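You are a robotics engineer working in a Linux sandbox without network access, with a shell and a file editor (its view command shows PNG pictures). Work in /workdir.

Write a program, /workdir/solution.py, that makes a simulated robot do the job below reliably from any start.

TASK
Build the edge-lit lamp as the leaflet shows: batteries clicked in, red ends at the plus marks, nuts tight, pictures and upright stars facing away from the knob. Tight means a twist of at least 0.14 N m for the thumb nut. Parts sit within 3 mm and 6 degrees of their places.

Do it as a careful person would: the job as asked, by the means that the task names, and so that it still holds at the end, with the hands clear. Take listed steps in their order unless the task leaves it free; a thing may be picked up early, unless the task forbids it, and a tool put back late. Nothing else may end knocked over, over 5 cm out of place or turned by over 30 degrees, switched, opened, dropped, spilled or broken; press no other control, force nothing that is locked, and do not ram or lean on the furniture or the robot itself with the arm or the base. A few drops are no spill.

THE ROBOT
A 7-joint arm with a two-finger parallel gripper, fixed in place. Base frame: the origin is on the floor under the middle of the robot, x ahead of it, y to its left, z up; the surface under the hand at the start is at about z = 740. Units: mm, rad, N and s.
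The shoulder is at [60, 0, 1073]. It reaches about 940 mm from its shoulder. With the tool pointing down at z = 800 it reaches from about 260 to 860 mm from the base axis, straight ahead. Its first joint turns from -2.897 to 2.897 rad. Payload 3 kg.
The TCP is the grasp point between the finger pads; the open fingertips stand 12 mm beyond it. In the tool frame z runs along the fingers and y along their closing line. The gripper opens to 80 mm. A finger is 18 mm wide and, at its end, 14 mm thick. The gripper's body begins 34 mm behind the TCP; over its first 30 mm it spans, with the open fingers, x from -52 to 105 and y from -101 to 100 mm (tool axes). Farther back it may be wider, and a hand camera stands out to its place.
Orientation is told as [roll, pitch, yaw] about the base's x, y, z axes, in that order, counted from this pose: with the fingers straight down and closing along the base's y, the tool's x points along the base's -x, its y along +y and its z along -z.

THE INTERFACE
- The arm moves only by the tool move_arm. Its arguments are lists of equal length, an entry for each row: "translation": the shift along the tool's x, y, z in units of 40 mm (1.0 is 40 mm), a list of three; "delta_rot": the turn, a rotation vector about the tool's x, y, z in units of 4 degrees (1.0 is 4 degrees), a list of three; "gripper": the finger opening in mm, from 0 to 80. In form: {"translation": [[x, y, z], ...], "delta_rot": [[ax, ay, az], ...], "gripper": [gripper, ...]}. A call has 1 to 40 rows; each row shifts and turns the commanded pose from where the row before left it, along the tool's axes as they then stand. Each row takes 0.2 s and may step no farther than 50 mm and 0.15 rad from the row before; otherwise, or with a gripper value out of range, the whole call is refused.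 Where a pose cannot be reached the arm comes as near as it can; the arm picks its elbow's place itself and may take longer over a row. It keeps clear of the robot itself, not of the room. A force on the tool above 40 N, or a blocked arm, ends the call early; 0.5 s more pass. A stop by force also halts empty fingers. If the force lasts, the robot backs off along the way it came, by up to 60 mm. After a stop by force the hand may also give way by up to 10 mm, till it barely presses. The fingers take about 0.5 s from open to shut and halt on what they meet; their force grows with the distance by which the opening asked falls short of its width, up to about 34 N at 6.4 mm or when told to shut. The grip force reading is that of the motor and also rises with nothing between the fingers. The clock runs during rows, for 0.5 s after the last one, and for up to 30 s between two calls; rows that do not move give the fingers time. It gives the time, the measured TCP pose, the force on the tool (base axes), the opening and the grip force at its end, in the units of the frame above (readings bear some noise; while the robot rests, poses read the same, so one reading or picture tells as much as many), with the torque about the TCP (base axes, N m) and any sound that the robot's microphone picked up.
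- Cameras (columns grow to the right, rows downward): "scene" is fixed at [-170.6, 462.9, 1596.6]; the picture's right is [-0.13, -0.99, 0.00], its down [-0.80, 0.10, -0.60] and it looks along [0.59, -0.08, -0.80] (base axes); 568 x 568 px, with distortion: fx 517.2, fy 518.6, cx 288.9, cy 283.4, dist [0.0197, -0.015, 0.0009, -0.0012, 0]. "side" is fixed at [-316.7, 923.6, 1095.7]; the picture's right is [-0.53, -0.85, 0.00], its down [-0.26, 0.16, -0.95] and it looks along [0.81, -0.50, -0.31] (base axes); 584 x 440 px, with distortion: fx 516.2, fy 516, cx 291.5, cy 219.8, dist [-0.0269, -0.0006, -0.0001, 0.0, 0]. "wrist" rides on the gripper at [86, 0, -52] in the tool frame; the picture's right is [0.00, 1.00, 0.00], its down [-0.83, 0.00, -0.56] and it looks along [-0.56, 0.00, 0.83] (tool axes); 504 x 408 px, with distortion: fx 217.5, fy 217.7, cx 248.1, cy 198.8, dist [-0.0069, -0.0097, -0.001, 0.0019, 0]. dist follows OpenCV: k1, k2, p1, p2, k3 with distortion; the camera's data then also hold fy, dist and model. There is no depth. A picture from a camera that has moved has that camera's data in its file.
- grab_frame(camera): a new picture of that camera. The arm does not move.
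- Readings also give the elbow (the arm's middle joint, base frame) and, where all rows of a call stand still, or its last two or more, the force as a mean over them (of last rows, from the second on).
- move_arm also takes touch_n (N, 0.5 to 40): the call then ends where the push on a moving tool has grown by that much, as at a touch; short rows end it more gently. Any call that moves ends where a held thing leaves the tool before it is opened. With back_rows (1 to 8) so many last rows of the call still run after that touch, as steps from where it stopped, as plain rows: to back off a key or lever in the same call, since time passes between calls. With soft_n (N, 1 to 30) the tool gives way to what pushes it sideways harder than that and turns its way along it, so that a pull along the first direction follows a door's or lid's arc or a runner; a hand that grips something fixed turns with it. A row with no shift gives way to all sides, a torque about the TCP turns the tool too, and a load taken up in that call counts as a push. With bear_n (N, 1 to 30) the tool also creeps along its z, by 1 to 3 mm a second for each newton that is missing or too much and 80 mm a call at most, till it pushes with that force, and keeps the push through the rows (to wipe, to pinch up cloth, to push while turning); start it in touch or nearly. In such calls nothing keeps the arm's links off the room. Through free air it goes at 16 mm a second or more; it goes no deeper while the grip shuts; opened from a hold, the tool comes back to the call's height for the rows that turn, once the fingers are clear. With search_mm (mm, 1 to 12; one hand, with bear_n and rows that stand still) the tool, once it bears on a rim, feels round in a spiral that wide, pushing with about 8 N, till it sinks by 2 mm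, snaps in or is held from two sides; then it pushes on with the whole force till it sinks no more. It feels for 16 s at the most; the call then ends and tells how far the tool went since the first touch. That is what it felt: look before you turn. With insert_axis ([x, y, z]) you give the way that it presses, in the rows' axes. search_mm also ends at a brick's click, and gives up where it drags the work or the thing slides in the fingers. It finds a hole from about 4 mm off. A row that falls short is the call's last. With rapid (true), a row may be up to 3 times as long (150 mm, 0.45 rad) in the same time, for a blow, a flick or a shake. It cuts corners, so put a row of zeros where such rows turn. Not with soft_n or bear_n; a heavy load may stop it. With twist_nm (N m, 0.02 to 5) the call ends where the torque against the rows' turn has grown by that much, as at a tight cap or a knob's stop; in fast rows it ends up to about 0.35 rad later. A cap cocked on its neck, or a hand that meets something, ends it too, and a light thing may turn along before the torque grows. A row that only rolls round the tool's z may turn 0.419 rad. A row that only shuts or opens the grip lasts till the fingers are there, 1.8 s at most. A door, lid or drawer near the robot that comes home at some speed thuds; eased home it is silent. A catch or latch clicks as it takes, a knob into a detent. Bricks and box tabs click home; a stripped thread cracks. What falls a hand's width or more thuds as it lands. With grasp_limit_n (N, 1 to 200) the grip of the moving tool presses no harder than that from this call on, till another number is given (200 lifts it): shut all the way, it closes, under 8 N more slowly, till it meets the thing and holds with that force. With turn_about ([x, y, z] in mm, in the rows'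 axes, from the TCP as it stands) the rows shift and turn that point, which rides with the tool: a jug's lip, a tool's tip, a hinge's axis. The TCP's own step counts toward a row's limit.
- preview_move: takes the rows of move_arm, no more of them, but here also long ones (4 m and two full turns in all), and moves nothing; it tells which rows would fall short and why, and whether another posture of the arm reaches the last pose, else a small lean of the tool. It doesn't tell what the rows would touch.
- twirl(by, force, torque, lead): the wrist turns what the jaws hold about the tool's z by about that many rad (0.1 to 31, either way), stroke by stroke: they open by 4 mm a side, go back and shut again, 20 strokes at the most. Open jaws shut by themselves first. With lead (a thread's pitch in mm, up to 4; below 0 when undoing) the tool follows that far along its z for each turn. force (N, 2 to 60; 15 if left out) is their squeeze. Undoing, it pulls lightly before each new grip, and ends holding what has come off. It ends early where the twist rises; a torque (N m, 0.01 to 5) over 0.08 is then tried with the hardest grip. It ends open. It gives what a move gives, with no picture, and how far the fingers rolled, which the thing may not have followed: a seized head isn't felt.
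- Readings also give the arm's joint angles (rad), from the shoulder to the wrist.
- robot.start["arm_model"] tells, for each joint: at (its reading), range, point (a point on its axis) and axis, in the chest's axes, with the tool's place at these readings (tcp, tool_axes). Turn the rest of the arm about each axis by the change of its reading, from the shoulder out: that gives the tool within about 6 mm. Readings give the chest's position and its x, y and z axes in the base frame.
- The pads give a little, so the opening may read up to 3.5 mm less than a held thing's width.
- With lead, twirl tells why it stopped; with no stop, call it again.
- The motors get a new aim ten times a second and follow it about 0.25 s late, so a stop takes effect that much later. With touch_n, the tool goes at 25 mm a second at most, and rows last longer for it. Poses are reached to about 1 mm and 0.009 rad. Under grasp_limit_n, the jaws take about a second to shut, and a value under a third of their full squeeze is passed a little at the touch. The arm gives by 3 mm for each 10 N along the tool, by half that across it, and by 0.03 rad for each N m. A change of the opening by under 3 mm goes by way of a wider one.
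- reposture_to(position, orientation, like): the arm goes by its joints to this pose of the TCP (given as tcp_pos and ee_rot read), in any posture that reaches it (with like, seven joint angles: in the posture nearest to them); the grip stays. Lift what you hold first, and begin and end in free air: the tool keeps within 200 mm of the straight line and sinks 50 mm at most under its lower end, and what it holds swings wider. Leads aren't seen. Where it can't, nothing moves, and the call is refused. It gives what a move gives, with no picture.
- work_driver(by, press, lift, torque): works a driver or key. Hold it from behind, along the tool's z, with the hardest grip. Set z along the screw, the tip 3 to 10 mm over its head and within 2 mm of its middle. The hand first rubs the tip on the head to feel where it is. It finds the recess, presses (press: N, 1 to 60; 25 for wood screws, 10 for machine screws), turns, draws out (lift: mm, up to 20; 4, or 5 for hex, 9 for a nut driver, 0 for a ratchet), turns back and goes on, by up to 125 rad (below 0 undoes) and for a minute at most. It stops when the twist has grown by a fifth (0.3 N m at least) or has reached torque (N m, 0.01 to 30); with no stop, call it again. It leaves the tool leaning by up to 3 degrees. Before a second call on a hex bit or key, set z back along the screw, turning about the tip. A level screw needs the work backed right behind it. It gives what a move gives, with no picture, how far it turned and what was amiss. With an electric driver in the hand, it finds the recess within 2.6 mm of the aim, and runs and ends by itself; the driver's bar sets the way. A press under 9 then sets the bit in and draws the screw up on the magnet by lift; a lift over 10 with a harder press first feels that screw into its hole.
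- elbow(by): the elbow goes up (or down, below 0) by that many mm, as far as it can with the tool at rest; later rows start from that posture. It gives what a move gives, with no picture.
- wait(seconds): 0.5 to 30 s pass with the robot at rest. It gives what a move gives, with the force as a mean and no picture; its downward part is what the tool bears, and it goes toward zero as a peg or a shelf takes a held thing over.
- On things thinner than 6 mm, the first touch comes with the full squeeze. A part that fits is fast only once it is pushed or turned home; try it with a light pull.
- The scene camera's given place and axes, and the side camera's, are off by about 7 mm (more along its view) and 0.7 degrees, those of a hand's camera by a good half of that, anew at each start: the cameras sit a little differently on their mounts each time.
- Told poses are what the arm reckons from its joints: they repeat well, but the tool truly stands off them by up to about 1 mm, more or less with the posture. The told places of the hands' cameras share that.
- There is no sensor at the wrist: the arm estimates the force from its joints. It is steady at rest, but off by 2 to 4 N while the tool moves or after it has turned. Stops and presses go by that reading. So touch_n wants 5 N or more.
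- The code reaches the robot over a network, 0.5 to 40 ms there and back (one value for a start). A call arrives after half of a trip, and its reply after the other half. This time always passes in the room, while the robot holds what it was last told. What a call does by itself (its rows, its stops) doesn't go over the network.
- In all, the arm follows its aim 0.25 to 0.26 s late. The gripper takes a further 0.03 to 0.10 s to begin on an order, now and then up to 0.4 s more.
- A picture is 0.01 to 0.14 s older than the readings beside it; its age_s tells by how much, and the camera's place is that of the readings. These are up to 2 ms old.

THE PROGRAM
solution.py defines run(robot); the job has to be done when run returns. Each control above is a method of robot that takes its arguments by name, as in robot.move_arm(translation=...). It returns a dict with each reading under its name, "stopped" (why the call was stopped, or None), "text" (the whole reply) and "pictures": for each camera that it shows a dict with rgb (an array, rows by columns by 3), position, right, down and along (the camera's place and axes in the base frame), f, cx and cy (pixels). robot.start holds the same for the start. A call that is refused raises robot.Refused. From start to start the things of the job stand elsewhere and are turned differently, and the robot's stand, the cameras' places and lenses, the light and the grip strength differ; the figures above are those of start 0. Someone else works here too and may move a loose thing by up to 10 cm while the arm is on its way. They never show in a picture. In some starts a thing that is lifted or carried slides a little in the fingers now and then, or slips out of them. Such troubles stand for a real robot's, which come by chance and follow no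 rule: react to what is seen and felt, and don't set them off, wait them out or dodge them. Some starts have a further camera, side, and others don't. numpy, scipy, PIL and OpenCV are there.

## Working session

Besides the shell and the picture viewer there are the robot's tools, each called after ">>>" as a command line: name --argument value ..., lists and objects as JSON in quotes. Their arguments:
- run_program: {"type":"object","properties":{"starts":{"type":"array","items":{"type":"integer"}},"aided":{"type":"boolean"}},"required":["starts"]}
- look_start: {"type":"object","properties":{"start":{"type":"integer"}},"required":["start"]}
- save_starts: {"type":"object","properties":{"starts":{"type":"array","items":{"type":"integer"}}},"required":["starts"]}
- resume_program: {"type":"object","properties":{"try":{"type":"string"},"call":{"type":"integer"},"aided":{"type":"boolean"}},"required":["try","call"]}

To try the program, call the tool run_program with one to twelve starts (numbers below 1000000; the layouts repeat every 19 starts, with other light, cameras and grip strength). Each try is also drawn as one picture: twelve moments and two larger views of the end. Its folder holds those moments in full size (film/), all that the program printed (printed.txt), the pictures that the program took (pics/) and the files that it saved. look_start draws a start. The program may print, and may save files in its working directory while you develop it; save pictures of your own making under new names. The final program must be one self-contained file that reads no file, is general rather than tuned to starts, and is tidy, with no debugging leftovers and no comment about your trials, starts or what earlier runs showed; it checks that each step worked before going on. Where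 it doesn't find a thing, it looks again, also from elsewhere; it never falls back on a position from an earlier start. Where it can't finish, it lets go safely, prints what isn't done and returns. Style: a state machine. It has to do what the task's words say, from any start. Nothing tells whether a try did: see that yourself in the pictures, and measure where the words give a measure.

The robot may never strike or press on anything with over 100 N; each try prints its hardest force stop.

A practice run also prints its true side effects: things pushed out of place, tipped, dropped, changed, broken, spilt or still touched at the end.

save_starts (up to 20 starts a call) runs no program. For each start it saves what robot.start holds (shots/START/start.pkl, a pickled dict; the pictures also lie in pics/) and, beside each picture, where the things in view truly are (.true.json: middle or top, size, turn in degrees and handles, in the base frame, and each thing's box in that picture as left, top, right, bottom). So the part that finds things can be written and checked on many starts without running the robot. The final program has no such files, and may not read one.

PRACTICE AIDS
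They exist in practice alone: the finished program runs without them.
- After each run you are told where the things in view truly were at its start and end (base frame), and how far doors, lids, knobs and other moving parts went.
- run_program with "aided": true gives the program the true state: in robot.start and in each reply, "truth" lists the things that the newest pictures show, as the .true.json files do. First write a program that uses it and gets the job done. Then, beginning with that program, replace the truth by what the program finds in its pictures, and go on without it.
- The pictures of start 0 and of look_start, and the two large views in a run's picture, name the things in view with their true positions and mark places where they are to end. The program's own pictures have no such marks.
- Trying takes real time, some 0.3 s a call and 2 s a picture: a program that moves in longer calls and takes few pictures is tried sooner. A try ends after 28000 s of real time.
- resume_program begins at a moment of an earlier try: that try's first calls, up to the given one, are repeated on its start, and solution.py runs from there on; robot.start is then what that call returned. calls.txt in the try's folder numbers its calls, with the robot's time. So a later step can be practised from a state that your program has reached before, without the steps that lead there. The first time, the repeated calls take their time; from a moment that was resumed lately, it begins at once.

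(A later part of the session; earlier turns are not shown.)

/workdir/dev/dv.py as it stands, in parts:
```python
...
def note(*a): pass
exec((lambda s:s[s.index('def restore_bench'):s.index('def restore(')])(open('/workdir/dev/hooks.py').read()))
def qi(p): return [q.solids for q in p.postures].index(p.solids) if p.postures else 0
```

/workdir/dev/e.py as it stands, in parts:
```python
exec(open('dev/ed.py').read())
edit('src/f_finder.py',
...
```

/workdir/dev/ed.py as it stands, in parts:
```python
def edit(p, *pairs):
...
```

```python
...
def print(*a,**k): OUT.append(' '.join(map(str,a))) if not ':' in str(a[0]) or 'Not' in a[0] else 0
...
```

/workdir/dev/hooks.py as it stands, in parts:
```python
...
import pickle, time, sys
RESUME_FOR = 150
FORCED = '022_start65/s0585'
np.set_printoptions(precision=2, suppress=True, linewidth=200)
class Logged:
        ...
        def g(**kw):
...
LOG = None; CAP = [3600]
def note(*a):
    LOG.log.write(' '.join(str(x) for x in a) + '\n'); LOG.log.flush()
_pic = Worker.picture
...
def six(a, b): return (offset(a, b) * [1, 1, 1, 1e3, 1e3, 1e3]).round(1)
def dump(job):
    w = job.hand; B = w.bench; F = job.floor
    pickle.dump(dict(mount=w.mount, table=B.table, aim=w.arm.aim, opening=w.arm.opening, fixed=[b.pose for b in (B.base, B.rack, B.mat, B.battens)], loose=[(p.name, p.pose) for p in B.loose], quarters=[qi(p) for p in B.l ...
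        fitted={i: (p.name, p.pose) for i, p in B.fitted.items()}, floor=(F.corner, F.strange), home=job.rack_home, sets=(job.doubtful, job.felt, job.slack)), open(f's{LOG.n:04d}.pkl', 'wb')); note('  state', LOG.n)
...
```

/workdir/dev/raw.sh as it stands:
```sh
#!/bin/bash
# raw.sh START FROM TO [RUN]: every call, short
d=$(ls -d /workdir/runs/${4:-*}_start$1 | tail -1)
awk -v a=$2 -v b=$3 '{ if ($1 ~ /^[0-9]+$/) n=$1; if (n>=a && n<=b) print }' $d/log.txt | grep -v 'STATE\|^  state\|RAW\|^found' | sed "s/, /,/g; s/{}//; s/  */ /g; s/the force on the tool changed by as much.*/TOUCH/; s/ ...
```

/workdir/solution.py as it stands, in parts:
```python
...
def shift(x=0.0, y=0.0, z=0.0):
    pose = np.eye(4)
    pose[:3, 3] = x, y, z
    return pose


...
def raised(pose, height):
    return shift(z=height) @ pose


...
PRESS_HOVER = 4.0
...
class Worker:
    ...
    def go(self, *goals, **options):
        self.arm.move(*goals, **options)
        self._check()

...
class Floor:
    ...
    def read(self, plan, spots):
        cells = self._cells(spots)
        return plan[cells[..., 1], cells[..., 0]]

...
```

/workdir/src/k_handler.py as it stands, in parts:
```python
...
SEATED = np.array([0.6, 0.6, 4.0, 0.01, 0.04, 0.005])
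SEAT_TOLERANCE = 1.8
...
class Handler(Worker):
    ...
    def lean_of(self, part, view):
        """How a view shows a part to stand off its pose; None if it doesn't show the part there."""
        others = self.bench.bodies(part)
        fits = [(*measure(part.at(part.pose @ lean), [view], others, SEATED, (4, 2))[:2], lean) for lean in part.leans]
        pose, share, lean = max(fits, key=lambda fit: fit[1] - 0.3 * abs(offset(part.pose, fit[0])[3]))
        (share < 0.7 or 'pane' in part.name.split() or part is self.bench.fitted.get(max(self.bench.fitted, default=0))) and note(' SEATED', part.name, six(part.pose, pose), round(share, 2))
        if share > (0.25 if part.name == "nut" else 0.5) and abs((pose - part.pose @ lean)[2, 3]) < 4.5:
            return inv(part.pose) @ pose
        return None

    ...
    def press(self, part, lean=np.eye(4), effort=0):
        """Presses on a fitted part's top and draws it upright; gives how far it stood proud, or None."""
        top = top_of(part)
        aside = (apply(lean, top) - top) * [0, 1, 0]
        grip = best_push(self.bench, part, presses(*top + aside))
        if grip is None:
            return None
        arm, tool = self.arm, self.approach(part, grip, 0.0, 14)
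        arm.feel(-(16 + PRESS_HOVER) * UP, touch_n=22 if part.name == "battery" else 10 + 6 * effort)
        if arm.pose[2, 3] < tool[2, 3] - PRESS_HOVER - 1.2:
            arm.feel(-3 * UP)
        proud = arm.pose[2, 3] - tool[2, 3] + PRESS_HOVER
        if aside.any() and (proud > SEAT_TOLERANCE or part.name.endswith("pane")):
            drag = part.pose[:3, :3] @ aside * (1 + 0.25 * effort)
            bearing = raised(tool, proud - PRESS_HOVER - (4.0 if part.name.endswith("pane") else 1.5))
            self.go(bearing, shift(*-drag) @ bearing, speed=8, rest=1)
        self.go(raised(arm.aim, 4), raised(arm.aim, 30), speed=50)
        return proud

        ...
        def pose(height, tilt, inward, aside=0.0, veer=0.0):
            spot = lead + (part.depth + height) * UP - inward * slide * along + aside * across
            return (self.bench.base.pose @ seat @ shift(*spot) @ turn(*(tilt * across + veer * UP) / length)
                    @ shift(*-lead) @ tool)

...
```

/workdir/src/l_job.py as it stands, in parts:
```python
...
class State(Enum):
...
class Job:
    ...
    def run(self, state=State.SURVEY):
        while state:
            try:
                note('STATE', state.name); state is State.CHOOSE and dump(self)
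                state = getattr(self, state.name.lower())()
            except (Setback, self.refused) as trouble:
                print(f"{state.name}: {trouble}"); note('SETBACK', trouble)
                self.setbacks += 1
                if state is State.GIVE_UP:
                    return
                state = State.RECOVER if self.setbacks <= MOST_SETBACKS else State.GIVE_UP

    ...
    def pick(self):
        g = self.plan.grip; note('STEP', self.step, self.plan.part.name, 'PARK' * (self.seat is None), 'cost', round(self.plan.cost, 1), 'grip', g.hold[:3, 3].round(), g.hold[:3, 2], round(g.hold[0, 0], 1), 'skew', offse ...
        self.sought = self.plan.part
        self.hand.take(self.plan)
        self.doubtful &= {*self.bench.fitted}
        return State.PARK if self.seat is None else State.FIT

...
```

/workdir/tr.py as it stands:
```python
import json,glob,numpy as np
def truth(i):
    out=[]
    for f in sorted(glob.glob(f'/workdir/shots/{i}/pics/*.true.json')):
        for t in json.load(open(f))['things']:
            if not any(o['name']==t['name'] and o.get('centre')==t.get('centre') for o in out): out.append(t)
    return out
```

```bash
cd /workdir; dev/raw.sh 65 585 700 024 | grep -v 'SEATED nut\|repo\|picture\|seen deck' | head -50
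```

```text
 587 m 2 [468.3,566.4,974.9] [0.002,-0.002,0.933] F[-0.2,2.6,-1.6] g11.6/0.1 
 589 m 5 [469.7,566.4,943.9] [0.002,-0.002,0.933] F[-1.8,1.4,-1.3] g0.0/27.2 
 590 m 12 {10} [470.1,567.2,926.9] [0.0,-0.003,0.934] F[0.3,-0.2,6.5] g0.0/27.4 
 591 m 9 [464.0,558.9,926.6] [0.0,-0.004,0.935] F[1.2,0.0,7.5] g0.0/27.2 
 592 m 4 [463.9,557.8,952.1] [0.002,-0.002,0.934] F[1.0,-0.3,0.6] g0.0/27.5 
 STRAIGHT blue pane 0.7007089423539128
 594 m 2 [477.9,545.1,977.8] [-0.002,0.096,0.918] F[2.7,0.0,0.6] g0.0/27.0 
 SEATED blue pane [ 0. 1.7 -0. 73.9 -2.5 1. ] 1.0
 SEATED pink pane [ -0.2 2.4 -0.7 81.4 -14.2 -0.8] 0.99
 597 m 2 [458.2,550.6,975.0] [0.0,-0.002,0.934] F[2.8,1.1,2.0] g0.0/27.0 
 599 m 5 [458.1,550.7,943.9] [0.0,-0.002,0.934] F[3.2,-0.1,2.0] g0.0/26.9 
 600 m 12 {16} [458.9,551.7,926.6] [0.0,-0.005,0.934] F[-1.4,1.5,5.3] g0.0/27.1 
 601 m 10 [466.0,561.6,926.7] [0.0,-0.007,0.934] F[-2.2,0.3,8.1] g0.0/27.0 
 602 m 4 [465.2,560.3,952.6] [0.0,-0.002,0.934] F[-3.5,0.6,0.3] g0.0/28.0 
 STRAIGHT blue pane 0.40070894235395826
 604 m 2 [477.7,545.3,978.2] [0.0,0.1,0.918] F[-1.2,0.9,-0.9] g0.0/27.3 
 SEATED blue pane [ -0.1 0.1 0.3 -24.2 -0.6 -0.7] 1.0
 SEATED pink pane [-0.6 2. -2. 72. -3.4 -1.3] 0.96
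 607 m 2 [477.8,505.7,941.0] [0.004,0.0,0.937] F[-2.0,0.7,-1.4] g0.0/26.9 
 609 m 5 [477.5,505.5,910.2] [0.004,0.0,0.937] F[-1.5,0.5,-0.6] g0.0/27.3 
 610 m 12 {10} [478.0,505.5,892.5] [0.003,-0.004,0.937] F[-0.5,-0.5,5.3] g0.0/27.2 
 611 m 8 [481.9,511.3,892.6] [0.003,-0.004,0.937] F[-0.5,-0.3,6.9] g0.0/27.8 
 612 m 4 [481.1,510.5,918.0] [0.003,0.0,0.937] F[-1.6,0.4,0.2] g0.0/26.8 
 STRAIGHT pink pane 0.3007089423539355
 613 m 2 [481.7,510.0,966.1] [0.003,0.0,0.937] F[-0.3,0.4,1.0] g0.0/27.3 
 615 m 2 [477.5,545.5,978.1] [0.0,0.101,0.914] F[-0.6,0.1,0.1] g0.0/27.5 
 SEATED blue pane [ -0.2 0.1 0.2 -24.5 0.3 -0.7] 1.0
 SEATED pink pane [ -1. 1.2 1.6 22.3 -12. 3.6] 0.91
STEP 17 green pane cost 2.3 grip [-50. 0. 74.] [ 0.81 -0. -0.58] 0.6 skew [0. 0. 0.]
 618 m 2 [644.6,365.0,864.6] [-0.002,0.95,2.304] F[-2.1,1.5,3.4] g0.0/27.3 
 seen rack [ 0.3 -0.4 -0.1 0.8 -0.1 0.5] 0.89
 620 m 5 [645.0,364.4,841.3] [-0.002,0.95,2.304] F[-2.7,1.0,3.1] g18.0/0.0 
 621 m 6 {8.0} [645.3,364.7,822.7] [-0.003,0.95,2.304] F[1.0,-0.1,-0.1] g18.0/0.1 
 622 m 3 {8.0} [645.0,364.8,818.9] [-0.003,0.95,2.304] F[-0.6,0.6,-0.4] g18.0/0.1 
 623 m 2 GRIP [645.1,364.8,819.0] [-0.002,0.95,2.304] F[-0.6,0.4,-0.1] g3.6/35.0 
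 624 m 5 [645.1,364.6,854.2] [-0.002,0.95,2.304] F[-0.8,-0.1,-0.8] g3.6/35.0 
 625 m 5 [645.1,364.0,988.2] [-0.002,0.95,2.304] F[-0.8,0.5,0.3] g3.6/34.9 
 627 m 12 [404.4,532.6,871.9] [-0.068,0.949,2.457] F[0.1,0.8,0.0] g3.6/35.5 
 629 m 1 [400.7,526.4,871.8] [-0.07,0.95,2.456] F[-0.7,1.6,-0.4] g3.6/35.4 
 630 m 9 {14} [400.8,527.0,862.8] [-0.072,0.951,2.454] F[-0.7,-1.5,13.2] g3.6/35.1 
 level 0.1
 631 m 1 [400.5,526.5,862.9] [-0.072,0.949,2.454] F[-0.3,0.2,2.9] g3.6/34.6 
 632 m 3 [404.5,531.5,872.4] [-0.068,0.95,2.457] F[0.3,-0.9,0.1] g3.6/35.0 
 held [ 0. 0.2 0.1 -1. 0.6 2.2] 0.99
 634 m 40 [406.4,527.8,863.2] [-0.072,0.918,2.471] F[-1.5,0.0,0.7] g3.6/35.3 
 635 m 18 [405.2,530.9,860.3] [-0.068,0.951,2.451] F[0.6,-0.5,0.9] g3.6/35.5 
 entered [ 1.2 0.1 0. -2.5 2.7 2.6]
 636 m 10 {8.0} [404.8,531.4,843.5] [-0.07,0.951,2.45] F[0.6,1.6,-1.2] g3.6/35.0 
 short -1.0
 637 m 2 GRIP [404.8,530.1,843.5] [-0.07,0.951,2.45] F[-0.7,1.2,-0.4] g15.5/0.0 
```

```bash
cd /workdir; cat > /tmp/e1.py <<'EOF'
exec(open('dev/ed.py').read())
edit('src/k_handler.py', ('''        if aside.any() and (proud > SEAT_TOLERANCE or part.name.endswith("pane")):
            drag = part.pose[:3, :3] @ aside * (1 + 0.25 * effort)
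            bearing = raised(tool, proud - PRESS_HOVER - (4.0 if part.name.endswith("pane") else 1.5))
            self.go(bearing, shift(*-drag) @ bearing, speed=8, rest=1)
''', '''        if aside.any() and (proud > SEAT_TOLERANCE or part.name.endswith("pane")):
            depth, stroke = (4.0, 1.0) if part.name.endswith("pane") else (1.5, 1 + 0.25 * effort)
            bearing = raised(tool, proud - PRESS_HOVER - depth)
            self.go(bearing, shift(*part.pose[:3, :3] @ aside * -stroke) @ bearing, speed=8, rest=1)
'''),
('''        (share < 0.7 or 'pane' in part.name.split() or part is self.bench.fitted.get(max(self.bench.fitted, default=0))) and note(' SEATED', part.name, six(part.pose, pose), round(share, 2))
''', '''        note(' SEATED', part.name, six(part.pose, pose), round(share, 2), when=share < 0.7 and part.name != 'nut' or 'pane' in part.name.split() or part is self.bench.fitted.get(max(self.bench.fitted, default=0)))
'''))
edit('src/l_job.py', ('''                note('STATE', state.name); state is State.CHOOSE and dump(self)
''', '''                note('STATE', state.name, state is State.CHOOSE and dump(self) or '')
'''), ('''                print(f"{state.name}: {trouble}"); note('SETBACK', trouble)
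''', '''                print(f"{state.name}: {trouble}")
                note('SETBACK', trouble)
'''), ('''        g = self.plan.grip; note('STEP', self.step,''', '''        note('STEP', self.step,'''),
('''g.hold[:3, 3].round(), g.hold[:3, 2], round(g.hold[0, 0], 1)''', '''(g := self.plan.grip).hold[:3, 3].round(), g.hold[:3, 2], round(g.hold[0, 0], 1)'''))
edit('dev/hooks.py', ('''def note(*a):
    LOG''', '''def note(*a, when=True):
    if when: LOG'''), ("FORCED = '022_start65/s0585'", "FORCED = ''"), ('RESUME_FOR = 150', 'RESUME_FOR = 330'))
EOF
python /tmp/e1.py
cat > final.sh <<'EOF'
#!/bin/bash
# final.sh -> solution.py without the development lines
cd /workdir; cat src/[a-z]_*.py | grep -v '^ *note(' > ${1:-solution.py}; python -c "import ast;ast.parse(open('${1:-solution.py}').read())" && wc -l ${1:-solution.py}
EOF
chmod +x final.sh; ./final.sh /tmp/final.py; grep -n 'note\|six(\|qi(\|dump' /tmp/final.py; awk 'length > 120 {print FILENAME": "FNR": "length}' /tmp/final.py | wc -l; python -m pyflakes /tmp/final.py; grep -n 'def note' -A3 dev/*.py | head -20; ./build.sh src/[a-z]_*.py dev/hooks.py
```

```text
2295 /tmp/final.py
16
dev/dv.py:25:def note(*a): pass
dev/dv.py-26-exec((lambda s:s[s.index('def restore_bench'):s.index('def restore(')])(open('/workdir/dev/hooks.py').read()))
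dev/dv.py-27-def qi(p): return [q.solids for q in p.postures].index(p.solids) if p.postures else 0
--
dev/ghost.py:5:def note(*a):
dev/ghost.py-6-    if a[0]=='STEP':
dev/ghost.py-7-        if a[3] or a[5]>2.5 or a[2]=='pink pane': OUT.append(f"{'park-' if a[3] else ''}{a[2]}({a[5]}{' %s %.1f'%(a[7][[0,2]],a[8][0]) if 'pane' in a[2] and 'panel' not in a[2] else ''})")
dev/ghost.py-8-        G.ctx=a[2]
--
dev/h2.py:2:def note(*a): print(*a[1:], end=' | ')
dev/h2.py-3-last=None
dev/h2.py-4-for f in sorted(glob.glob('/workdir/runs/01[12]_*/v*.pkl')):
dev/h2.py-5-    c=load(f)
--
dev/hooks.py:25:def note(*a, when=True):
dev/hooks.py-26-    if when: LOG.log.write(' '.join(str(x) for x in a) + '\n'); LOG.log.flush()
dev/hooks.py-27-_pic = Worker.picture
dev/hooks.py-28-def _picture(self):
--
dev/q3.py:6:def note(*a): o.append(str(a[2]).replace(' ',''))
2375 solution.py
python3.13: No module named pyflakes
```

```bash
cd /workdir; sed -i 's/^def note(\*a): pass/def note(*a, when=True): pass/' dev/dv.py; sed -i 's/^def note(\*a):$/def note(*a, when=True):/' dev/ghost.py; python dev/ghost.py 0 3 | cut -c1-200; rm -rf src_025; cp -r src src_025
```

```text
0: [FIT battery: finger=-1.6] park-battery(2.5) rack28[] pink pane(0.6 [ 21. 109.] -0.3) The lamp is built. 15s
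3: park-nut(0.1) base[ -106.    -3. -1300.] [FIT battery: finger=-1.6] pulldeck pulldeck pink pane(1.0 [ 21. 109.] 0.0) The lamp is built. 16s
```

>>> run_program --starts '[71,72,73,74,75,78,79,80,81,82,83,84]'

```text
start 71: the program ran to its end; ended at 1696 s after 647 calls; force stops 0; side effects: none; picture: runs/025_start71/film.png
truly, at the start (base frame, mm): lamp base middle [556.0, 556.0, 769.0], turned -42.0 degrees; green light bar middle [228.0, 667.0, 749.0], turned -32.0 degrees; pink light bar middle [275.0, 715.0, 749.0], turned 135.0 degrees; blue light bar middle [133.0, 776.0, 749.0], turned -165.0 degrees; short panel middle [623.0, 283.0, 763.0], turned -39.0 degrees; short panel middle [651.0, 318.0, 763.0], turned -39.0 degrees; long panel middle [678.0, 352.0, 763.0], turned -39.0 degrees; star panel middle [706.0, 386.0, 763.0], turned -39.0 degrees; green pane middle [733.0, 421.0, 786.0], turned -39.0 degrees; pink pane middle [761.0, 455.0, 805.0], turned -39.0 degrees; blue pane middle [788.0, 489.0, 822.0], turned -39.0 degrees; slotted deck middle [371.0, 795.0, 773.0], turned -45.0 degrees; battery middle [695.0, 590.0, 747.0], turned -22.0 degrees; battery middle [528.0, 344.0, 747.0], turned 65.0 degrees; battery middle [547.0, 265.0, 747.0], turned -84.0 degrees; thumb nut middle [328.0, 569.0, 747.0], turned -132.0 degrees
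truly, at the end (base frame, mm): lamp base middle [439.0, 532.0, 769.0], turned 45.0 degrees; green light bar middle [468.0, 504.0, 760.0], turned 45.0 degrees; pink light bar middle [448.0, 524.0, 760.0], turned 45.0 degrees; blue light bar middle [428.0, 542.0, 760.0], turned -135.0 degrees; short panel middle [368.0, 459.0, 768.0], turned 135.0 degrees; short panel middle [511.0, 604.0, 768.0], turned 135.0 degrees; long panel middle [385.0, 586.0, 768.0], turned -134.0 degrees; star panel middle [494.0, 477.0, 768.0], turned 45.0 degrees; green pane middle [467.0, 503.0, 803.0], turned 45.0 degrees; pink pane middle [447.0, 522.0, 822.0], turned 45.0 degrees; blue pane middle [429.0, 543.0, 839.0], turned 45.0 degrees; slotted deck middle [439.0, 531.0, 798.0], turned 45.0 degrees; battery middle [445.0, 605.0, 762.0], turned 46.0 degrees; battery middle [365.0, 524.0, 762.0], turned 45.0 degrees; battery middle [405.0, 565.0, 762.0], turned 46.0 degrees; thumb nut middle [312.0, 513.0, 797.0], turned -132.0 degrees
PICK: the nut is not where it was
The lamp is built.

start 72: the program ran to its end; ended at 1675 s after 659 calls; force stops 0; side effects: none; picture: runs/025_start72/film.png
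truly, at the start (base frame, mm): lamp base middle [557.0, 616.0, 769.0], turned -36.0 degrees; green light bar middle [179.0, 672.0, 749.0], turned 154.0 degrees; pink light bar middle [247.0, 545.0, 749.0], turned -124.0 degrees; blue light bar middle [159.0, 600.0, 749.0], turned -29.0 degrees; short panel middle [535.0, 306.0, 763.0], turned -57.0 degrees; short panel middle [572.0, 329.0, 763.0], turned -57.0 degrees; long panel middle [609.0, 353.0, 763.0], turned -57.0 degrees; star panel middle [646.0, 377.0, 763.0], turned -57.0 degrees; green pane middle [683.0, 400.0, 786.0], turned -57.0 degrees; pink pane middle [720.0, 424.0, 805.0], turned -57.0 degrees; blue pane middle [757.0, 448.0, 822.0], turned -57.0 degrees; slotted deck middle [303.0, 833.0, 773.0], turned -57.0 degrees; battery middle [420.0, 532.0, 747.0], turned -77.0 degrees; battery middle [333.0, 413.0, 747.0], turned -14.0 degrees; battery middle [437.0, 294.0, 747.0], turned -91.0 degrees; thumb nut middle [315.0, 601.0, 747.0], turned -130.0 degrees
truly, at the end (base frame, mm): lamp base middle [465.0, 550.0, 769.0], turned -37.0 degrees; green light bar middle [441.0, 519.0, 760.0], turned 143.0 degrees; pink light bar middle [458.0, 541.0, 760.0], turned 143.0 degrees; blue light bar middle [475.0, 564.0, 760.0], turned 143.0 degrees; short panel middle [383.0, 612.0, 768.0], turned 53.0 degrees; short panel middle [546.0, 489.0, 768.0], turned 53.0 degrees; long panel middle [511.0, 612.0, 768.0], turned -37.0 degrees; star panel middle [420.0, 489.0, 768.0], turned -37.0 degrees; green pane middle [441.0, 518.0, 803.0], turned -37.0 degrees; pink pane middle [459.0, 541.0, 822.0], turned -37.0 degrees; blue pane middle [476.0, 563.0, 839.0], turned -37.0 degrees; slotted deck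 middle [465.0, 551.0, 798.0], turned -37.0 degrees; battery middle [494.0, 589.0, 762.0], turned -37.0 degrees; battery middle [448.0, 623.0, 762.0], turned -37.0 degrees; battery middle [539.0, 555.0, 762.0], turned -37.0 degrees; thumb nut middle [336.0, 550.0, 797.0], turned 169.0 degrees
FIT: the nut slipped out of the fingers
PICK: the nut is not where it was
FIT: the deck was not felt under the blue pane
The lamp is built.

start 73: the program ran to its end; ended at 1549 s after 549 calls; force stops 0; side effects: none; picture: runs/025_start73/film.png
truly, at the start (base frame, mm): lamp base middle [474.0, 580.0, 769.0], turned -45.0 degrees; green light bar middle [129.0, 756.0, 749.0], turned 23.0 degrees; pink light bar middle [141.0, 626.0, 749.0], turned -46.0 degrees; blue light bar middle [295.0, 649.0, 749.0], turned -133.0 degrees; short panel middle [592.0, 265.0, 763.0], turned -30.0 degrees; short panel middle [614.0, 303.0, 763.0], turned -30.0 degrees; long panel middle [636.0, 341.0, 763.0], turned -30.0 degrees; star panel middle [658.0, 379.0, 763.0], turned -30.0 degrees; green pane middle [680.0, 417.0, 786.0], turned -30.0 degrees; pink pane middle [702.0, 455.0, 805.0], turned -30.0 degrees; blue pane middle [724.0, 493.0, 822.0], turned -30.0 degrees; slotted deck middle [315.0, 822.0, 773.0], turned -38.0 degrees; battery middle [477.0, 365.0, 747.0], turned 67.0 degrees; battery middle [308.0, 564.0, 747.0], turned -44.0 degrees; battery middle [571.0, 695.0, 747.0], turned 35.0 degrees; thumb nut middle [225.0, 693.0, 747.0], turned -53.0 degrees
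truly, at the end (base frame, mm): lamp base middle [433.0, 571.0, 769.0], turned -34.0 degrees; green light bar middle [411.0, 538.0, 760.0], turned 146.0 degrees; pink light bar middle [426.0, 562.0, 760.0], turned 145.0 degrees; blue light bar middle [442.0, 585.0, 760.0], turned 146.0 degrees; short panel middle [349.0, 629.0, 768.0], turned 56.0 degrees; short panel middle [517.0, 514.0, 768.0], turned 56.0 degrees; long panel middle [476.0, 635.0, 768.0], turned -34.0 degrees; star panel middle [390.0, 508.0, 768.0], turned -34.0 degrees; green pane middle [410.0, 539.0, 803.0], turned -35.0 degrees; pink pane middle [426.0, 562.0, 822.0], turned -35.0 degrees; blue pane middle [443.0, 584.0, 839.0], turned -35.0 degrees; slotted deck middle [433.0, 571.0, 798.0], turned -35.0 degrees; battery middle [460.0, 611.0, 762.0], turned -34.0 degrees; battery middle [413.0, 644.0, 762.0], turned -34.0 degrees; battery middle [507.0, 579.0, 762.0], turned -34.0 degrees; thumb nut middle [562.0, 578.0, 797.0], turned -117.0 degrees
FIT: the long panel did not go in
The lamp is built.

start 74: the program ran to its end; ended at 632 s after 505 calls; force stops 0; side effects: none; picture: runs/025_start74/film.png
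truly, at the start (base frame, mm): lamp base middle [628.0, 491.0, 769.0], turned -147.0 degrees; green light bar middle [252.0, 562.0, 749.0], turned -59.0 degrees; pink light bar middle [309.0, 581.0, 749.0], turned -38.0 degrees; blue light bar middle [327.0, 478.0, 749.0], turned -136.0 degrees; short panel middle [703.0, 192.0, 763.0], turned -32.0 degrees; short panel middle [727.0, 229.0, 763.0], turned -32.0 degrees; long panel middle [750.0, 266.0, 763.0], turned -32.0 degrees; star panel middle [774.0, 303.0, 763.0], turned -32.0 degrees; green pane middle [798.0, 340.0, 786.0], turned -32.0 degrees; pink pane middle [821.0, 377.0, 805.0], turned -32.0 degrees; blue pane middle [845.0, 414.0, 822.0], turned -32.0 degrees; slotted deck middle [387.0, 688.0, 773.0], turned -41.0 degrees; battery middle [428.0, 442.0, 747.0], turned 89.0 degrees; battery middle [548.0, 351.0, 752.0], turned -49.0 degrees; battery middle [579.0, 214.0, 747.0], turned 112.0 degrees; thumb nut middle [372.0, 458.0, 747.0], turned 47.0 degrees
truly, at the end (base frame, mm): lamp base middle [570.0, 482.0, 769.0], turned -36.0 degrees; green light bar middle [252.0, 562.0, 749.0], turned -59.0 degrees; pink light bar middle [309.0, 581.0, 749.0], turned -38.0 degrees; blue light bar middle [393.0, 411.0, 749.0], turned 180.0 degrees; short panel middle [703.0, 192.0, 763.0], turned -32.0 degrees; short panel middle [727.0, 229.0, 763.0], turned -32.0 degrees; long panel middle [750.0, 266.0, 763.0], turned -32.0 degrees; star panel middle [774.0, 303.0, 763.0], turned -32.0 degrees; green pane middle [798.0, 340.0, 786.0], turned -32.0 degrees; pink pane middle [821.0, 377.0, 805.0], turned -32.0 degrees; blue pane middle [845.0, 414.0, 822.0], turned -32.0 degrees; slotted deck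 middle [371.0, 696.0, 773.0], turned -47.0 degrees; battery middle [203.0, 655.0, 747.0], turned 0.0 degrees; battery middle [683.0, 110.0, 747.0], turned 9.0 degrees; battery middle [579.0, 214.0, 747.0], turned 112.0 degrees; thumb nut middle [372.0, 458.0, 747.0], turned 47.0 degrees
Not done: pink bar, blue bar, green bar, battery, battery, battery, long panel, left panel, right panel, star panel, deck, nut, nut, nut, nut, blue pane, pink pane, green pane

start 75: the program ran to its end; ended at 622 s after 509 calls; force stops 0; side effects: none; picture: runs/025_start75/film.png
truly, at the start (base frame, mm): lamp base middle [575.0, 587.0, 769.0], turned -58.0 degrees; green light bar middle [209.0, 690.0, 749.0], turned -152.0 degrees; pink light bar middle [274.0, 621.0, 749.0], turned -178.0 degrees; blue light bar middle [453.0, 710.0, 749.0], turned 45.0 degrees; short panel middle [576.0, 252.0, 763.0], turned -46.0 degrees; short panel middle [608.0, 283.0, 763.0], turned -46.0 degrees; long panel middle [639.0, 313.0, 763.0], turned -46.0 degrees; star panel middle [671.0, 344.0, 763.0], turned -46.0 degrees; green pane middle [703.0, 375.0, 786.0], turned -46.0 degrees; pink pane middle [734.0, 406.0, 805.0], turned -46.0 degrees; blue pane middle [766.0, 436.0, 822.0], turned -46.0 degrees; slotted deck middle [340.0, 801.0, 773.0], turned -45.0 degrees; battery middle [429.0, 389.0, 747.0], turned -42.0 degrees; battery middle [415.0, 487.0, 747.0], turned 135.0 degrees; battery middle [253.0, 536.0, 747.0], turned 141.0 degrees; thumb nut middle [314.0, 542.0, 747.0], turned -37.0 degrees
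truly, at the end (base frame, mm): lamp base middle [575.0, 587.0, 769.0], turned -58.0 degrees; green light bar middle [209.0, 690.0, 749.0], turned -152.0 degrees; pink light bar middle [250.0, 627.0, 749.0], turned -180.0 degrees; blue light bar middle [453.0, 710.0, 749.0], turned 45.0 degrees; short panel middle [576.0, 252.0, 763.0], turned -46.0 degrees; short panel middle [608.0, 283.0, 763.0], turned -46.0 degrees; long panel middle [639.0, 313.0, 763.0], turned -46.0 degrees; star panel middle [671.0, 344.0, 763.0], turned -46.0 degrees; green pane middle [703.0, 375.0, 786.0], turned -46.0 degrees; pink pane middle [734.0, 406.0, 805.0], turned -46.0 degrees; blue pane middle [766.0, 436.0, 822.0], turned -46.0 degrees; slotted deck middle [340.0, 801.0, 773.0], turned -45.0 degrees; battery middle [429.0, 389.0, 747.0], turned -42.0 degrees; battery middle [165.0, 731.0, 747.0], turned 0.0 degrees; battery middle [253.0, 536.0, 747.0], turned 141.0 degrees; thumb nut middle [314.0, 542.0, 747.0], turned -37.0 degrees
Not done: pink bar, blue bar, green bar, battery, battery, battery, long panel, left panel, right panel, star panel, deck, nut, nut, nut, nut, blue pane, pink pane, green pane

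start 78: the program ran to its end; ended at 1524 s after 524 calls; force stops 0; side effects: none; picture: runs/025_start78/film.png
truly, at the start (base frame, mm): lamp base middle [558.0, 546.0, 769.0], turned -53.0 degrees; green light bar middle [119.0, 637.0, 749.0], turned 132.0 degrees; pink light bar middle [225.0, 608.0, 749.0], turned -28.0 degrees; blue light bar middle [457.0, 456.0, 749.0], turned -32.0 degrees; short panel middle [614.0, 128.0, 763.0], turned -23.0 degrees; short panel middle [632.0, 168.0, 763.0], turned -23.0 degrees; long panel middle [649.0, 209.0, 763.0], turned -23.0 degrees; star panel middle [667.0, 249.0, 763.0], turned -23.0 degrees; green pane middle [684.0, 289.0, 786.0], turned -23.0 degrees; pink pane middle [702.0, 330.0, 805.0], turned -23.0 degrees; blue pane middle [719.0, 370.0, 822.0], turned -23.0 degrees; slotted deck middle [342.0, 720.0, 773.0], turned -55.0 degrees; battery middle [740.0, 455.0, 747.0], turned 150.0 degrees; battery middle [260.0, 476.0, 747.0], turned -66.0 degrees; battery middle [385.0, 399.0, 747.0], turned -128.0 degrees; thumb nut middle [368.0, 446.0, 747.0], turned -64.0 degrees
truly, at the end (base frame, mm): lamp base middle [495.0, 507.0, 769.0], turned -37.0 degrees; green light bar middle [471.0, 476.0, 760.0], turned 143.0 degrees; pink light bar middle [489.0, 498.0, 760.0], turned 143.0 degrees; blue light bar middle [505.0, 520.0, 760.0], turned 142.0 degrees; short panel middle [415.0, 569.0, 768.0], turned 53.0 degrees; short panel middle [576.0, 446.0, 768.0], turned -127.0 degrees; long panel middle [542.0, 568.0, 768.0], turned -37.0 degrees; star panel middle [449.0, 446.0, 768.0], turned -37.0 degrees; green pane middle [472.0, 475.0, 803.0], turned -37.0 degrees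; pink pane middle [487.0, 498.0, 822.0], turned -37.0 degrees; blue pane middle [505.0, 521.0, 839.0], turned -38.0 degrees; slotted deck middle [496.0, 508.0, 798.0], turned -37.0 degrees; battery middle [569.0, 511.0, 762.0], turned -37.0 degrees; battery middle [524.0, 546.0, 762.0], turned -37.0 degrees; battery middle [478.0, 580.0, 762.0], turned -38.0 degrees; thumb nut middle [366.0, 508.0, 797.0], turned -128.0 degrees
The lamp is built.

start 79: the program ran to its end; ended at 1611 s after 594 calls; force stops 1, the hardest at 40 N; side effects: none; picture: runs/025_start79/film.png
truly, at the start (base frame, mm): lamp base middle [495.0, 646.0, 769.0], turned 47.0 degrees; green light bar middle [264.0, 688.0, 749.0], turned 136.0 degrees; pink light bar middle [111.0, 689.0, 749.0], turned 150.0 degrees; blue light bar middle [196.0, 549.0, 749.0], turned -50.0 degrees; short panel middle [565.0, 260.0, 763.0], turned -40.0 degrees; short panel middle [593.0, 294.0, 763.0], turned -40.0 degrees; long panel middle [621.0, 327.0, 763.0], turned -40.0 degrees; star panel middle [650.0, 361.0, 763.0], turned -40.0 degrees; green pane middle [678.0, 395.0, 786.0], turned -40.0 degrees; pink pane middle [706.0, 428.0, 805.0], turned -40.0 degrees; blue pane middle [735.0, 462.0, 822.0], turned -40.0 degrees; slotted deck middle [294.0, 829.0, 773.0], turned -49.0 degrees; battery middle [199.0, 677.0, 747.0], turned -27.0 degrees; battery middle [584.0, 490.0, 747.0], turned 145.0 degrees; battery middle [598.0, 546.0, 747.0], turned -175.0 degrees; thumb nut middle [251.0, 634.0, 747.0], turned 52.0 degrees
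truly, at the end (base frame, mm): lamp base middle [425.0, 559.0, 769.0], turned -26.0 degrees; green light bar middle [408.0, 523.0, 760.0], turned -26.0 degrees; pink light bar middle [420.0, 548.0, 760.0], turned -26.0 degrees; blue light bar middle [432.0, 573.0, 760.0], turned 154.0 degrees; short panel middle [333.0, 603.0, 768.0], turned 64.0 degrees; short panel middle [517.0, 515.0, 768.0], turned 64.0 degrees; long panel middle [459.0, 628.0, 768.0], turned -26.0 degrees; star panel middle [392.0, 489.0, 768.0], turned -26.0 degrees; green pane middle [408.0, 523.0, 803.0], turned -26.0 degrees; pink pane middle [419.0, 549.0, 822.0], turned -26.0 degrees; blue pane middle [433.0, 577.0, 839.0], turned -26.0 degrees; slotted deck middle [425.0, 559.0, 798.0], turned -26.0 degrees; battery middle [394.0, 627.0, 762.0], turned -26.0 degrees; battery middle [497.0, 577.0, 762.0], turned -25.0 degrees; battery middle [446.0, 602.0, 762.0], turned -26.0 degrees; thumb nut middle [484.0, 444.0, 797.0], turned 2.0 degrees
PICK: the fingers met something on the way down to the battery
The lamp is built.

start 80: the program ran to its end; ended at 597 s after 379 calls; force stops 0; side effects: none; picture: runs/025_start80/film.png
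truly, at the start (base frame, mm): lamp base middle [409.0, 551.0, 769.0], turned 137.0 degrees; green light bar middle [86.0, 622.0, 749.0], turned -35.0 degrees; pink light bar middle [120.0, 673.0, 749.0], turned -45.0 degrees; blue light bar middle [74.0, 562.0, 749.0], turned -45.0 degrees; short panel middle [526.0, 222.0, 763.0], turned -42.0 degrees; short panel middle [555.0, 255.0, 763.0], turned -42.0 degrees; long panel middle [585.0, 287.0, 763.0], turned -42.0 degrees; star panel middle [614.0, 320.0, 763.0], turned -42.0 degrees; green pane middle [644.0, 352.0, 786.0], turned -42.0 degrees; pink pane middle [674.0, 385.0, 805.0], turned -42.0 degrees; blue pane middle [703.0, 418.0, 822.0], turned -42.0 degrees; slotted deck middle [232.0, 752.0, 773.0], turned -34.0 degrees; battery middle [540.0, 456.0, 747.0], turned -167.0 degrees; battery middle [428.0, 217.0, 747.0], turned 140.0 degrees; battery middle [356.0, 236.0, 747.0], turned 173.0 degrees; thumb nut middle [212.0, 556.0, 747.0], turned -163.0 degrees
truly, at the end (base frame, mm): lamp base middle [408.0, 551.0, 769.0], turned 137.0 degrees; green light bar middle [108.0, 598.0, 800.0], turned 135.0 degrees; pink light bar middle [417.0, 560.0, 760.0], turned -43.0 degrees; blue light bar middle [397.0, 540.0, 760.0], turned 137.0 degrees; short panel middle [526.0, 222.0, 763.0], turned -42.0 degrees; short panel middle [555.0, 255.0, 763.0], turned -42.0 degrees; long panel middle [585.0, 287.0, 763.0], turned -42.0 degrees; star panel middle [614.0, 320.0, 763.0], turned -42.0 degrees; green pane middle [644.0, 352.0, 786.0], turned -42.0 degrees; pink pane middle [674.0, 385.0, 805.0], turned -42.0 degrees; blue pane middle [703.0, 418.0, 822.0], turned -42.0 degrees; slotted deck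 middle [232.0, 752.0, 773.0], turned -34.0 degrees; battery middle [540.0, 456.0, 747.0], turned -167.0 degrees; battery middle [428.0, 217.0, 747.0], turned 140.0 degrees; battery middle [356.0, 236.0, 747.0], turned 173.0 degrees; thumb nut middle [216.0, 557.0, 747.0], turned -163.0 degrees
PICK: the blue bar slipped out of the fingers
PARK: the blue bar slipped out of the fingers
PICK: the green bar slipped out of the fingers
PICK: the green bar is not where it was
PICK: the green bar is not where it was
PICK: the green bar is not where it was
PICK: the green bar is not where it was
PICK: the green bar is not where it was
PICK: the green bar is not where it was
PICK: the green bar is not where it was
PICK: the green bar is not where it was
PICK: the green bar is not where it was
PICK: the green bar is not where it was
PICK: the green bar is not where it was
PICK: the green bar is not where it was
Not done: green bar, battery, battery, battery, long panel, left panel, right panel, star panel, deck, nut, nut, nut, nut, blue pane, pink pane, green pane

start 81: the program ran to its end; ended at 1690 s after 647 calls; force stops 0; side effects: none; picture: runs/025_start81/film.png
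truly, at the start (base frame, mm): lamp base middle [580.0, 474.0, 769.0], turned -45.0 degrees; green light bar middle [264.0, 566.0, 749.0], turned -41.0 degrees; pink light bar middle [347.0, 469.0, 749.0], turned 38.0 degrees; blue light bar middle [329.0, 609.0, 749.0], turned 139.0 degrees; short panel middle [618.0, 199.0, 763.0], turned -55.0 degrees; short panel middle [654.0, 224.0, 763.0], turned -55.0 degrees; long panel middle [690.0, 249.0, 763.0], turned -55.0 degrees; star panel middle [726.0, 275.0, 763.0], turned -55.0 degrees; green pane middle [761.0, 300.0, 786.0], turned -55.0 degrees; pink pane middle [797.0, 326.0, 805.0], turned -55.0 degrees; blue pane middle [833.0, 351.0, 822.0], turned -55.0 degrees; slotted deck middle [420.0, 730.0, 773.0], turned -61.0 degrees; battery middle [493.0, 366.0, 747.0], turned 154.0 degrees; battery middle [704.0, 538.0, 747.0], turned 174.0 degrees; battery middle [361.0, 384.0, 747.0], turned -56.0 degrees; thumb nut middle [239.0, 503.0, 747.0], turned 108.0 degrees
truly, at the end (base frame, mm): lamp base middle [549.0, 475.0, 769.0], turned -43.0 degrees; green light bar middle [522.0, 446.0, 760.0], turned 136.0 degrees; pink light bar middle [541.0, 467.0, 760.0], turned -43.0 degrees; blue light bar middle [560.0, 487.0, 760.0], turned -43.0 degrees; short panel middle [475.0, 545.0, 768.0], turned 47.0 degrees; short panel middle [623.0, 405.0, 768.0], turned 47.0 degrees; long panel middle [602.0, 531.0, 768.0], turned -43.0 degrees; star panel middle [496.0, 419.0, 768.0], turned -43.0 degrees; green pane middle [521.0, 445.0, 803.0], turned -43.0 degrees; pink pane middle [541.0, 467.0, 822.0], turned -43.0 degrees; blue pane middle [561.0, 486.0, 839.0], turned -43.0 degrees; slotted deck middle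 [549.0, 475.0, 798.0], turned -43.0 degrees; battery middle [540.0, 550.0, 762.0], turned -43.0 degrees; battery middle [623.0, 472.0, 762.0], turned -43.0 degrees; battery middle [582.0, 511.0, 762.0], turned -43.0 degrees; thumb nut middle [571.0, 348.0, 797.0], turned 40.0 degrees
PICK: the blue bar is not where it was
PICK: the green bar slipped out of the fingers
PICK: the green bar slipped out of the fingers
The lamp is built.

start 82: the program ran to its end; ended at 1532 s after 525 calls; force stops 2, the hardest at 40 N; side effects: none; picture: runs/025_start82/film.png
truly, at the start (base frame, mm): lamp base middle [216.0, 688.0, 769.0], turned -22.0 degrees; green light bar middle [-63.0, 504.0, 749.0], turned 6.0 degrees; pink light bar middle [69.0, 440.0, 749.0], turned -17.0 degrees; blue light bar middle [-120.0, 442.0, 749.0], turned -178.0 degrees; short panel middle [469.0, 480.0, 763.0], turned -3.0 degrees; short panel middle [472.0, 524.0, 763.0], turned -3.0 degrees; long panel middle [474.0, 567.0, 763.0], turned -3.0 degrees; star panel middle [477.0, 611.0, 763.0], turned -3.0 degrees; green pane middle [479.0, 655.0, 786.0], turned -3.0 degrees; pink pane middle [481.0, 699.0, 805.0], turned -3.0 degrees; blue pane middle [484.0, 743.0, 822.0], turned -3.0 degrees; slotted deck middle [-79.0, 723.0, 773.0], turned 0.0 degrees; battery middle [352.0, 403.0, 747.0], turned 158.0 degrees; battery middle [-15.0, 584.0, 747.0], turned -96.0 degrees; battery middle [53.0, 579.0, 747.0], turned -108.0 degrees; thumb nut middle [156.0, 414.0, 747.0], turned -15.0 degrees
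truly, at the end (base frame, mm): lamp base middle [185.0, 648.0, 769.0], turned -27.0 degrees; green light bar middle [168.0, 612.0, 760.0], turned 153.0 degrees; pink light bar middle [180.0, 637.0, 760.0], turned 153.0 degrees; blue light bar middle [192.0, 662.0, 760.0], turned 153.0 degrees; short panel middle [94.0, 694.0, 768.0], turned 63.0 degrees; short panel middle [276.0, 602.0, 768.0], turned 63.0 degrees; long panel middle [220.0, 717.0, 768.0], turned -27.0 degrees; star panel middle [151.0, 579.0, 768.0], turned -27.0 degrees; green pane middle [168.0, 611.0, 803.0], turned -26.0 degrees; pink pane middle [181.0, 637.0, 822.0], turned -27.0 degrees; blue pane middle [192.0, 662.0, 839.0], turned -27.0 degrees; slotted deck middle [185.0, 648.0, 798.0], turned -27.0 degrees; battery middle [206.0, 691.0, 762.0], turned -26.0 degrees; battery middle [155.0, 716.0, 762.0], turned -27.0 degrees; battery middle [257.0, 665.0, 762.0], turned -26.0 degrees; thumb nut middle [128.0, 763.0, 797.0], turned -29.0 degrees
PICK: the battery was not gripped
The lamp is built.

start 83: the program ran to its end; ended at 625 s after 365 calls; force stops 0; side effects: none; picture: runs/025_start83/film.png
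truly, at the start (base frame, mm): lamp base middle [561.0, 531.0, 769.0], turned 141.0 degrees; green light bar middle [184.0, 641.0, 749.0], turned 139.0 degrees; pink light bar middle [568.0, 702.0, 749.0], turned 135.0 degrees; blue light bar middle [282.0, 552.0, 749.0], turned -75.0 degrees; short panel middle [606.0, 203.0, 763.0], turned -43.0 degrees; short panel middle [636.0, 235.0, 763.0], turned -43.0 degrees; long panel middle [666.0, 267.0, 763.0], turned -43.0 degrees; star panel middle [696.0, 299.0, 763.0], turned -43.0 degrees; green pane middle [726.0, 331.0, 786.0], turned -43.0 degrees; pink pane middle [756.0, 363.0, 805.0], turned -43.0 degrees; blue pane middle [786.0, 395.0, 822.0], turned -43.0 degrees; slotted deck middle [349.0, 705.0, 773.0], turned -53.0 degrees; battery middle [575.0, 156.0, 747.0], turned -76.0 degrees; battery middle [822.0, 293.0, 747.0], turned -153.0 degrees; battery middle [696.0, 428.0, 747.0], turned -118.0 degrees; thumb nut middle [364.0, 448.0, 747.0], turned -110.0 degrees
truly, at the end (base frame, mm): lamp base middle [487.0, 493.0, 769.0], turned 46.0 degrees; green light bar middle [516.0, 465.0, 760.0], turned -134.0 degrees; pink light bar middle [495.0, 484.0, 760.0], turned 46.0 degrees; blue light bar middle [476.0, 503.0, 760.0], turned -134.0 degrees; short panel middle [537.0, 111.0, 763.0], turned -39.0 degrees; short panel middle [565.0, 145.0, 763.0], turned -39.0 degrees; long panel middle [593.0, 179.0, 763.0], turned -39.0 degrees; star panel middle [622.0, 211.0, 763.0], turned -39.0 degrees; green pane middle [647.0, 246.0, 786.0], turned -39.0 degrees; pink pane middle [676.0, 281.0, 805.0], turned -39.0 degrees; blue pane middle [704.0, 315.0, 822.0], turned -39.0 degrees; slotted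 deck middle [350.0, 707.0, 773.0], turned -52.0 degrees; battery middle [412.0, 484.0, 762.0], turned 46.0 degrees; battery middle [822.0, 293.0, 747.0], turned -153.0 degrees; battery middle [452.0, 525.0, 762.0], turned 46.0 degrees; thumb nut middle [167.0, 727.0, 747.0], turned -108.0 degrees
PICK: the pink bar was not gripped
FIT: the lamp is not where it was
PICK: the fingers met something on the way down to the battery
PICK: the fingers met something on the way down to the battery
PICK: the fingers met something on the way down to the battery
SURVEY: no battery was found
PICK: the fingers met something on the way down to the battery
SURVEY: no battery was found
Not done: battery, long panel, left panel, right panel, star panel, deck, nut, nut, nut, nut, blue pane, pink pane, green pane

start 84: the program ran to its end; ended at 1493 s after 519 calls; force stops 0; side effects: none; picture: runs/025_start84/film.png
truly, at the start (base frame, mm): lamp base middle [528.0, 546.0, 769.0], turned -49.0 degrees; green light bar middle [222.0, 622.0, 749.0], turned -20.0 degrees; pink light bar middle [388.0, 627.0, 749.0], turned -137.0 degrees; blue light bar middle [155.0, 529.0, 749.0], turned -56.0 degrees; short panel middle [549.0, 209.0, 763.0], turned -48.0 degrees; short panel middle [581.0, 239.0, 763.0], turned -48.0 degrees; long panel middle [614.0, 268.0, 763.0], turned -48.0 degrees; star panel middle [646.0, 298.0, 763.0], turned -48.0 degrees; green pane middle [679.0, 328.0, 786.0], turned -48.0 degrees; pink pane middle [711.0, 357.0, 805.0], turned -48.0 degrees; blue pane middle [744.0, 387.0, 822.0], turned -48.0 degrees; slotted deck middle [324.0, 782.0, 773.0], turned -53.0 degrees; battery middle [365.0, 345.0, 747.0], turned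 -168.0 degrees; battery middle [437.0, 292.0, 752.0], turned 144.0 degrees; battery middle [392.0, 402.0, 747.0], turned 124.0 degrees; thumb nut middle [351.0, 472.0, 747.0], turned -116.0 degrees
truly, at the end (base frame, mm): lamp base middle [472.0, 538.0, 769.0], turned -39.0 degrees; green light bar middle [446.0, 508.0, 760.0], turned -39.0 degrees; pink light bar middle [464.0, 529.0, 760.0], turned 141.0 degrees; blue light bar middle [482.0, 551.0, 760.0], turned 141.0 degrees; short panel middle [393.0, 603.0, 768.0], turned 51.0 degrees; short panel middle [551.0, 474.0, 768.0], turned 51.0 degrees; long panel middle [521.0, 598.0, 768.0], turned -40.0 degrees; star panel middle [423.0, 479.0, 768.0], turned -40.0 degrees; green pane middle [446.0, 508.0, 803.0], turned -40.0 degrees; pink pane middle [462.0, 528.0, 822.0], turned -40.0 degrees; blue pane middle [482.0, 550.0, 839.0], turned -40.0 degrees; slotted deck middle [472.0, 538.0, 798.0], turned -40.0 degrees; battery middle [458.0, 612.0, 762.0], turned -40.0 degrees; battery middle [546.0, 540.0, 762.0], turned -39.0 degrees; battery middle [502.0, 576.0, 762.0], turned -39.0 degrees; thumb nut middle [343.0, 544.0, 797.0], turned 176.0 degrees
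The lamp is built.
```

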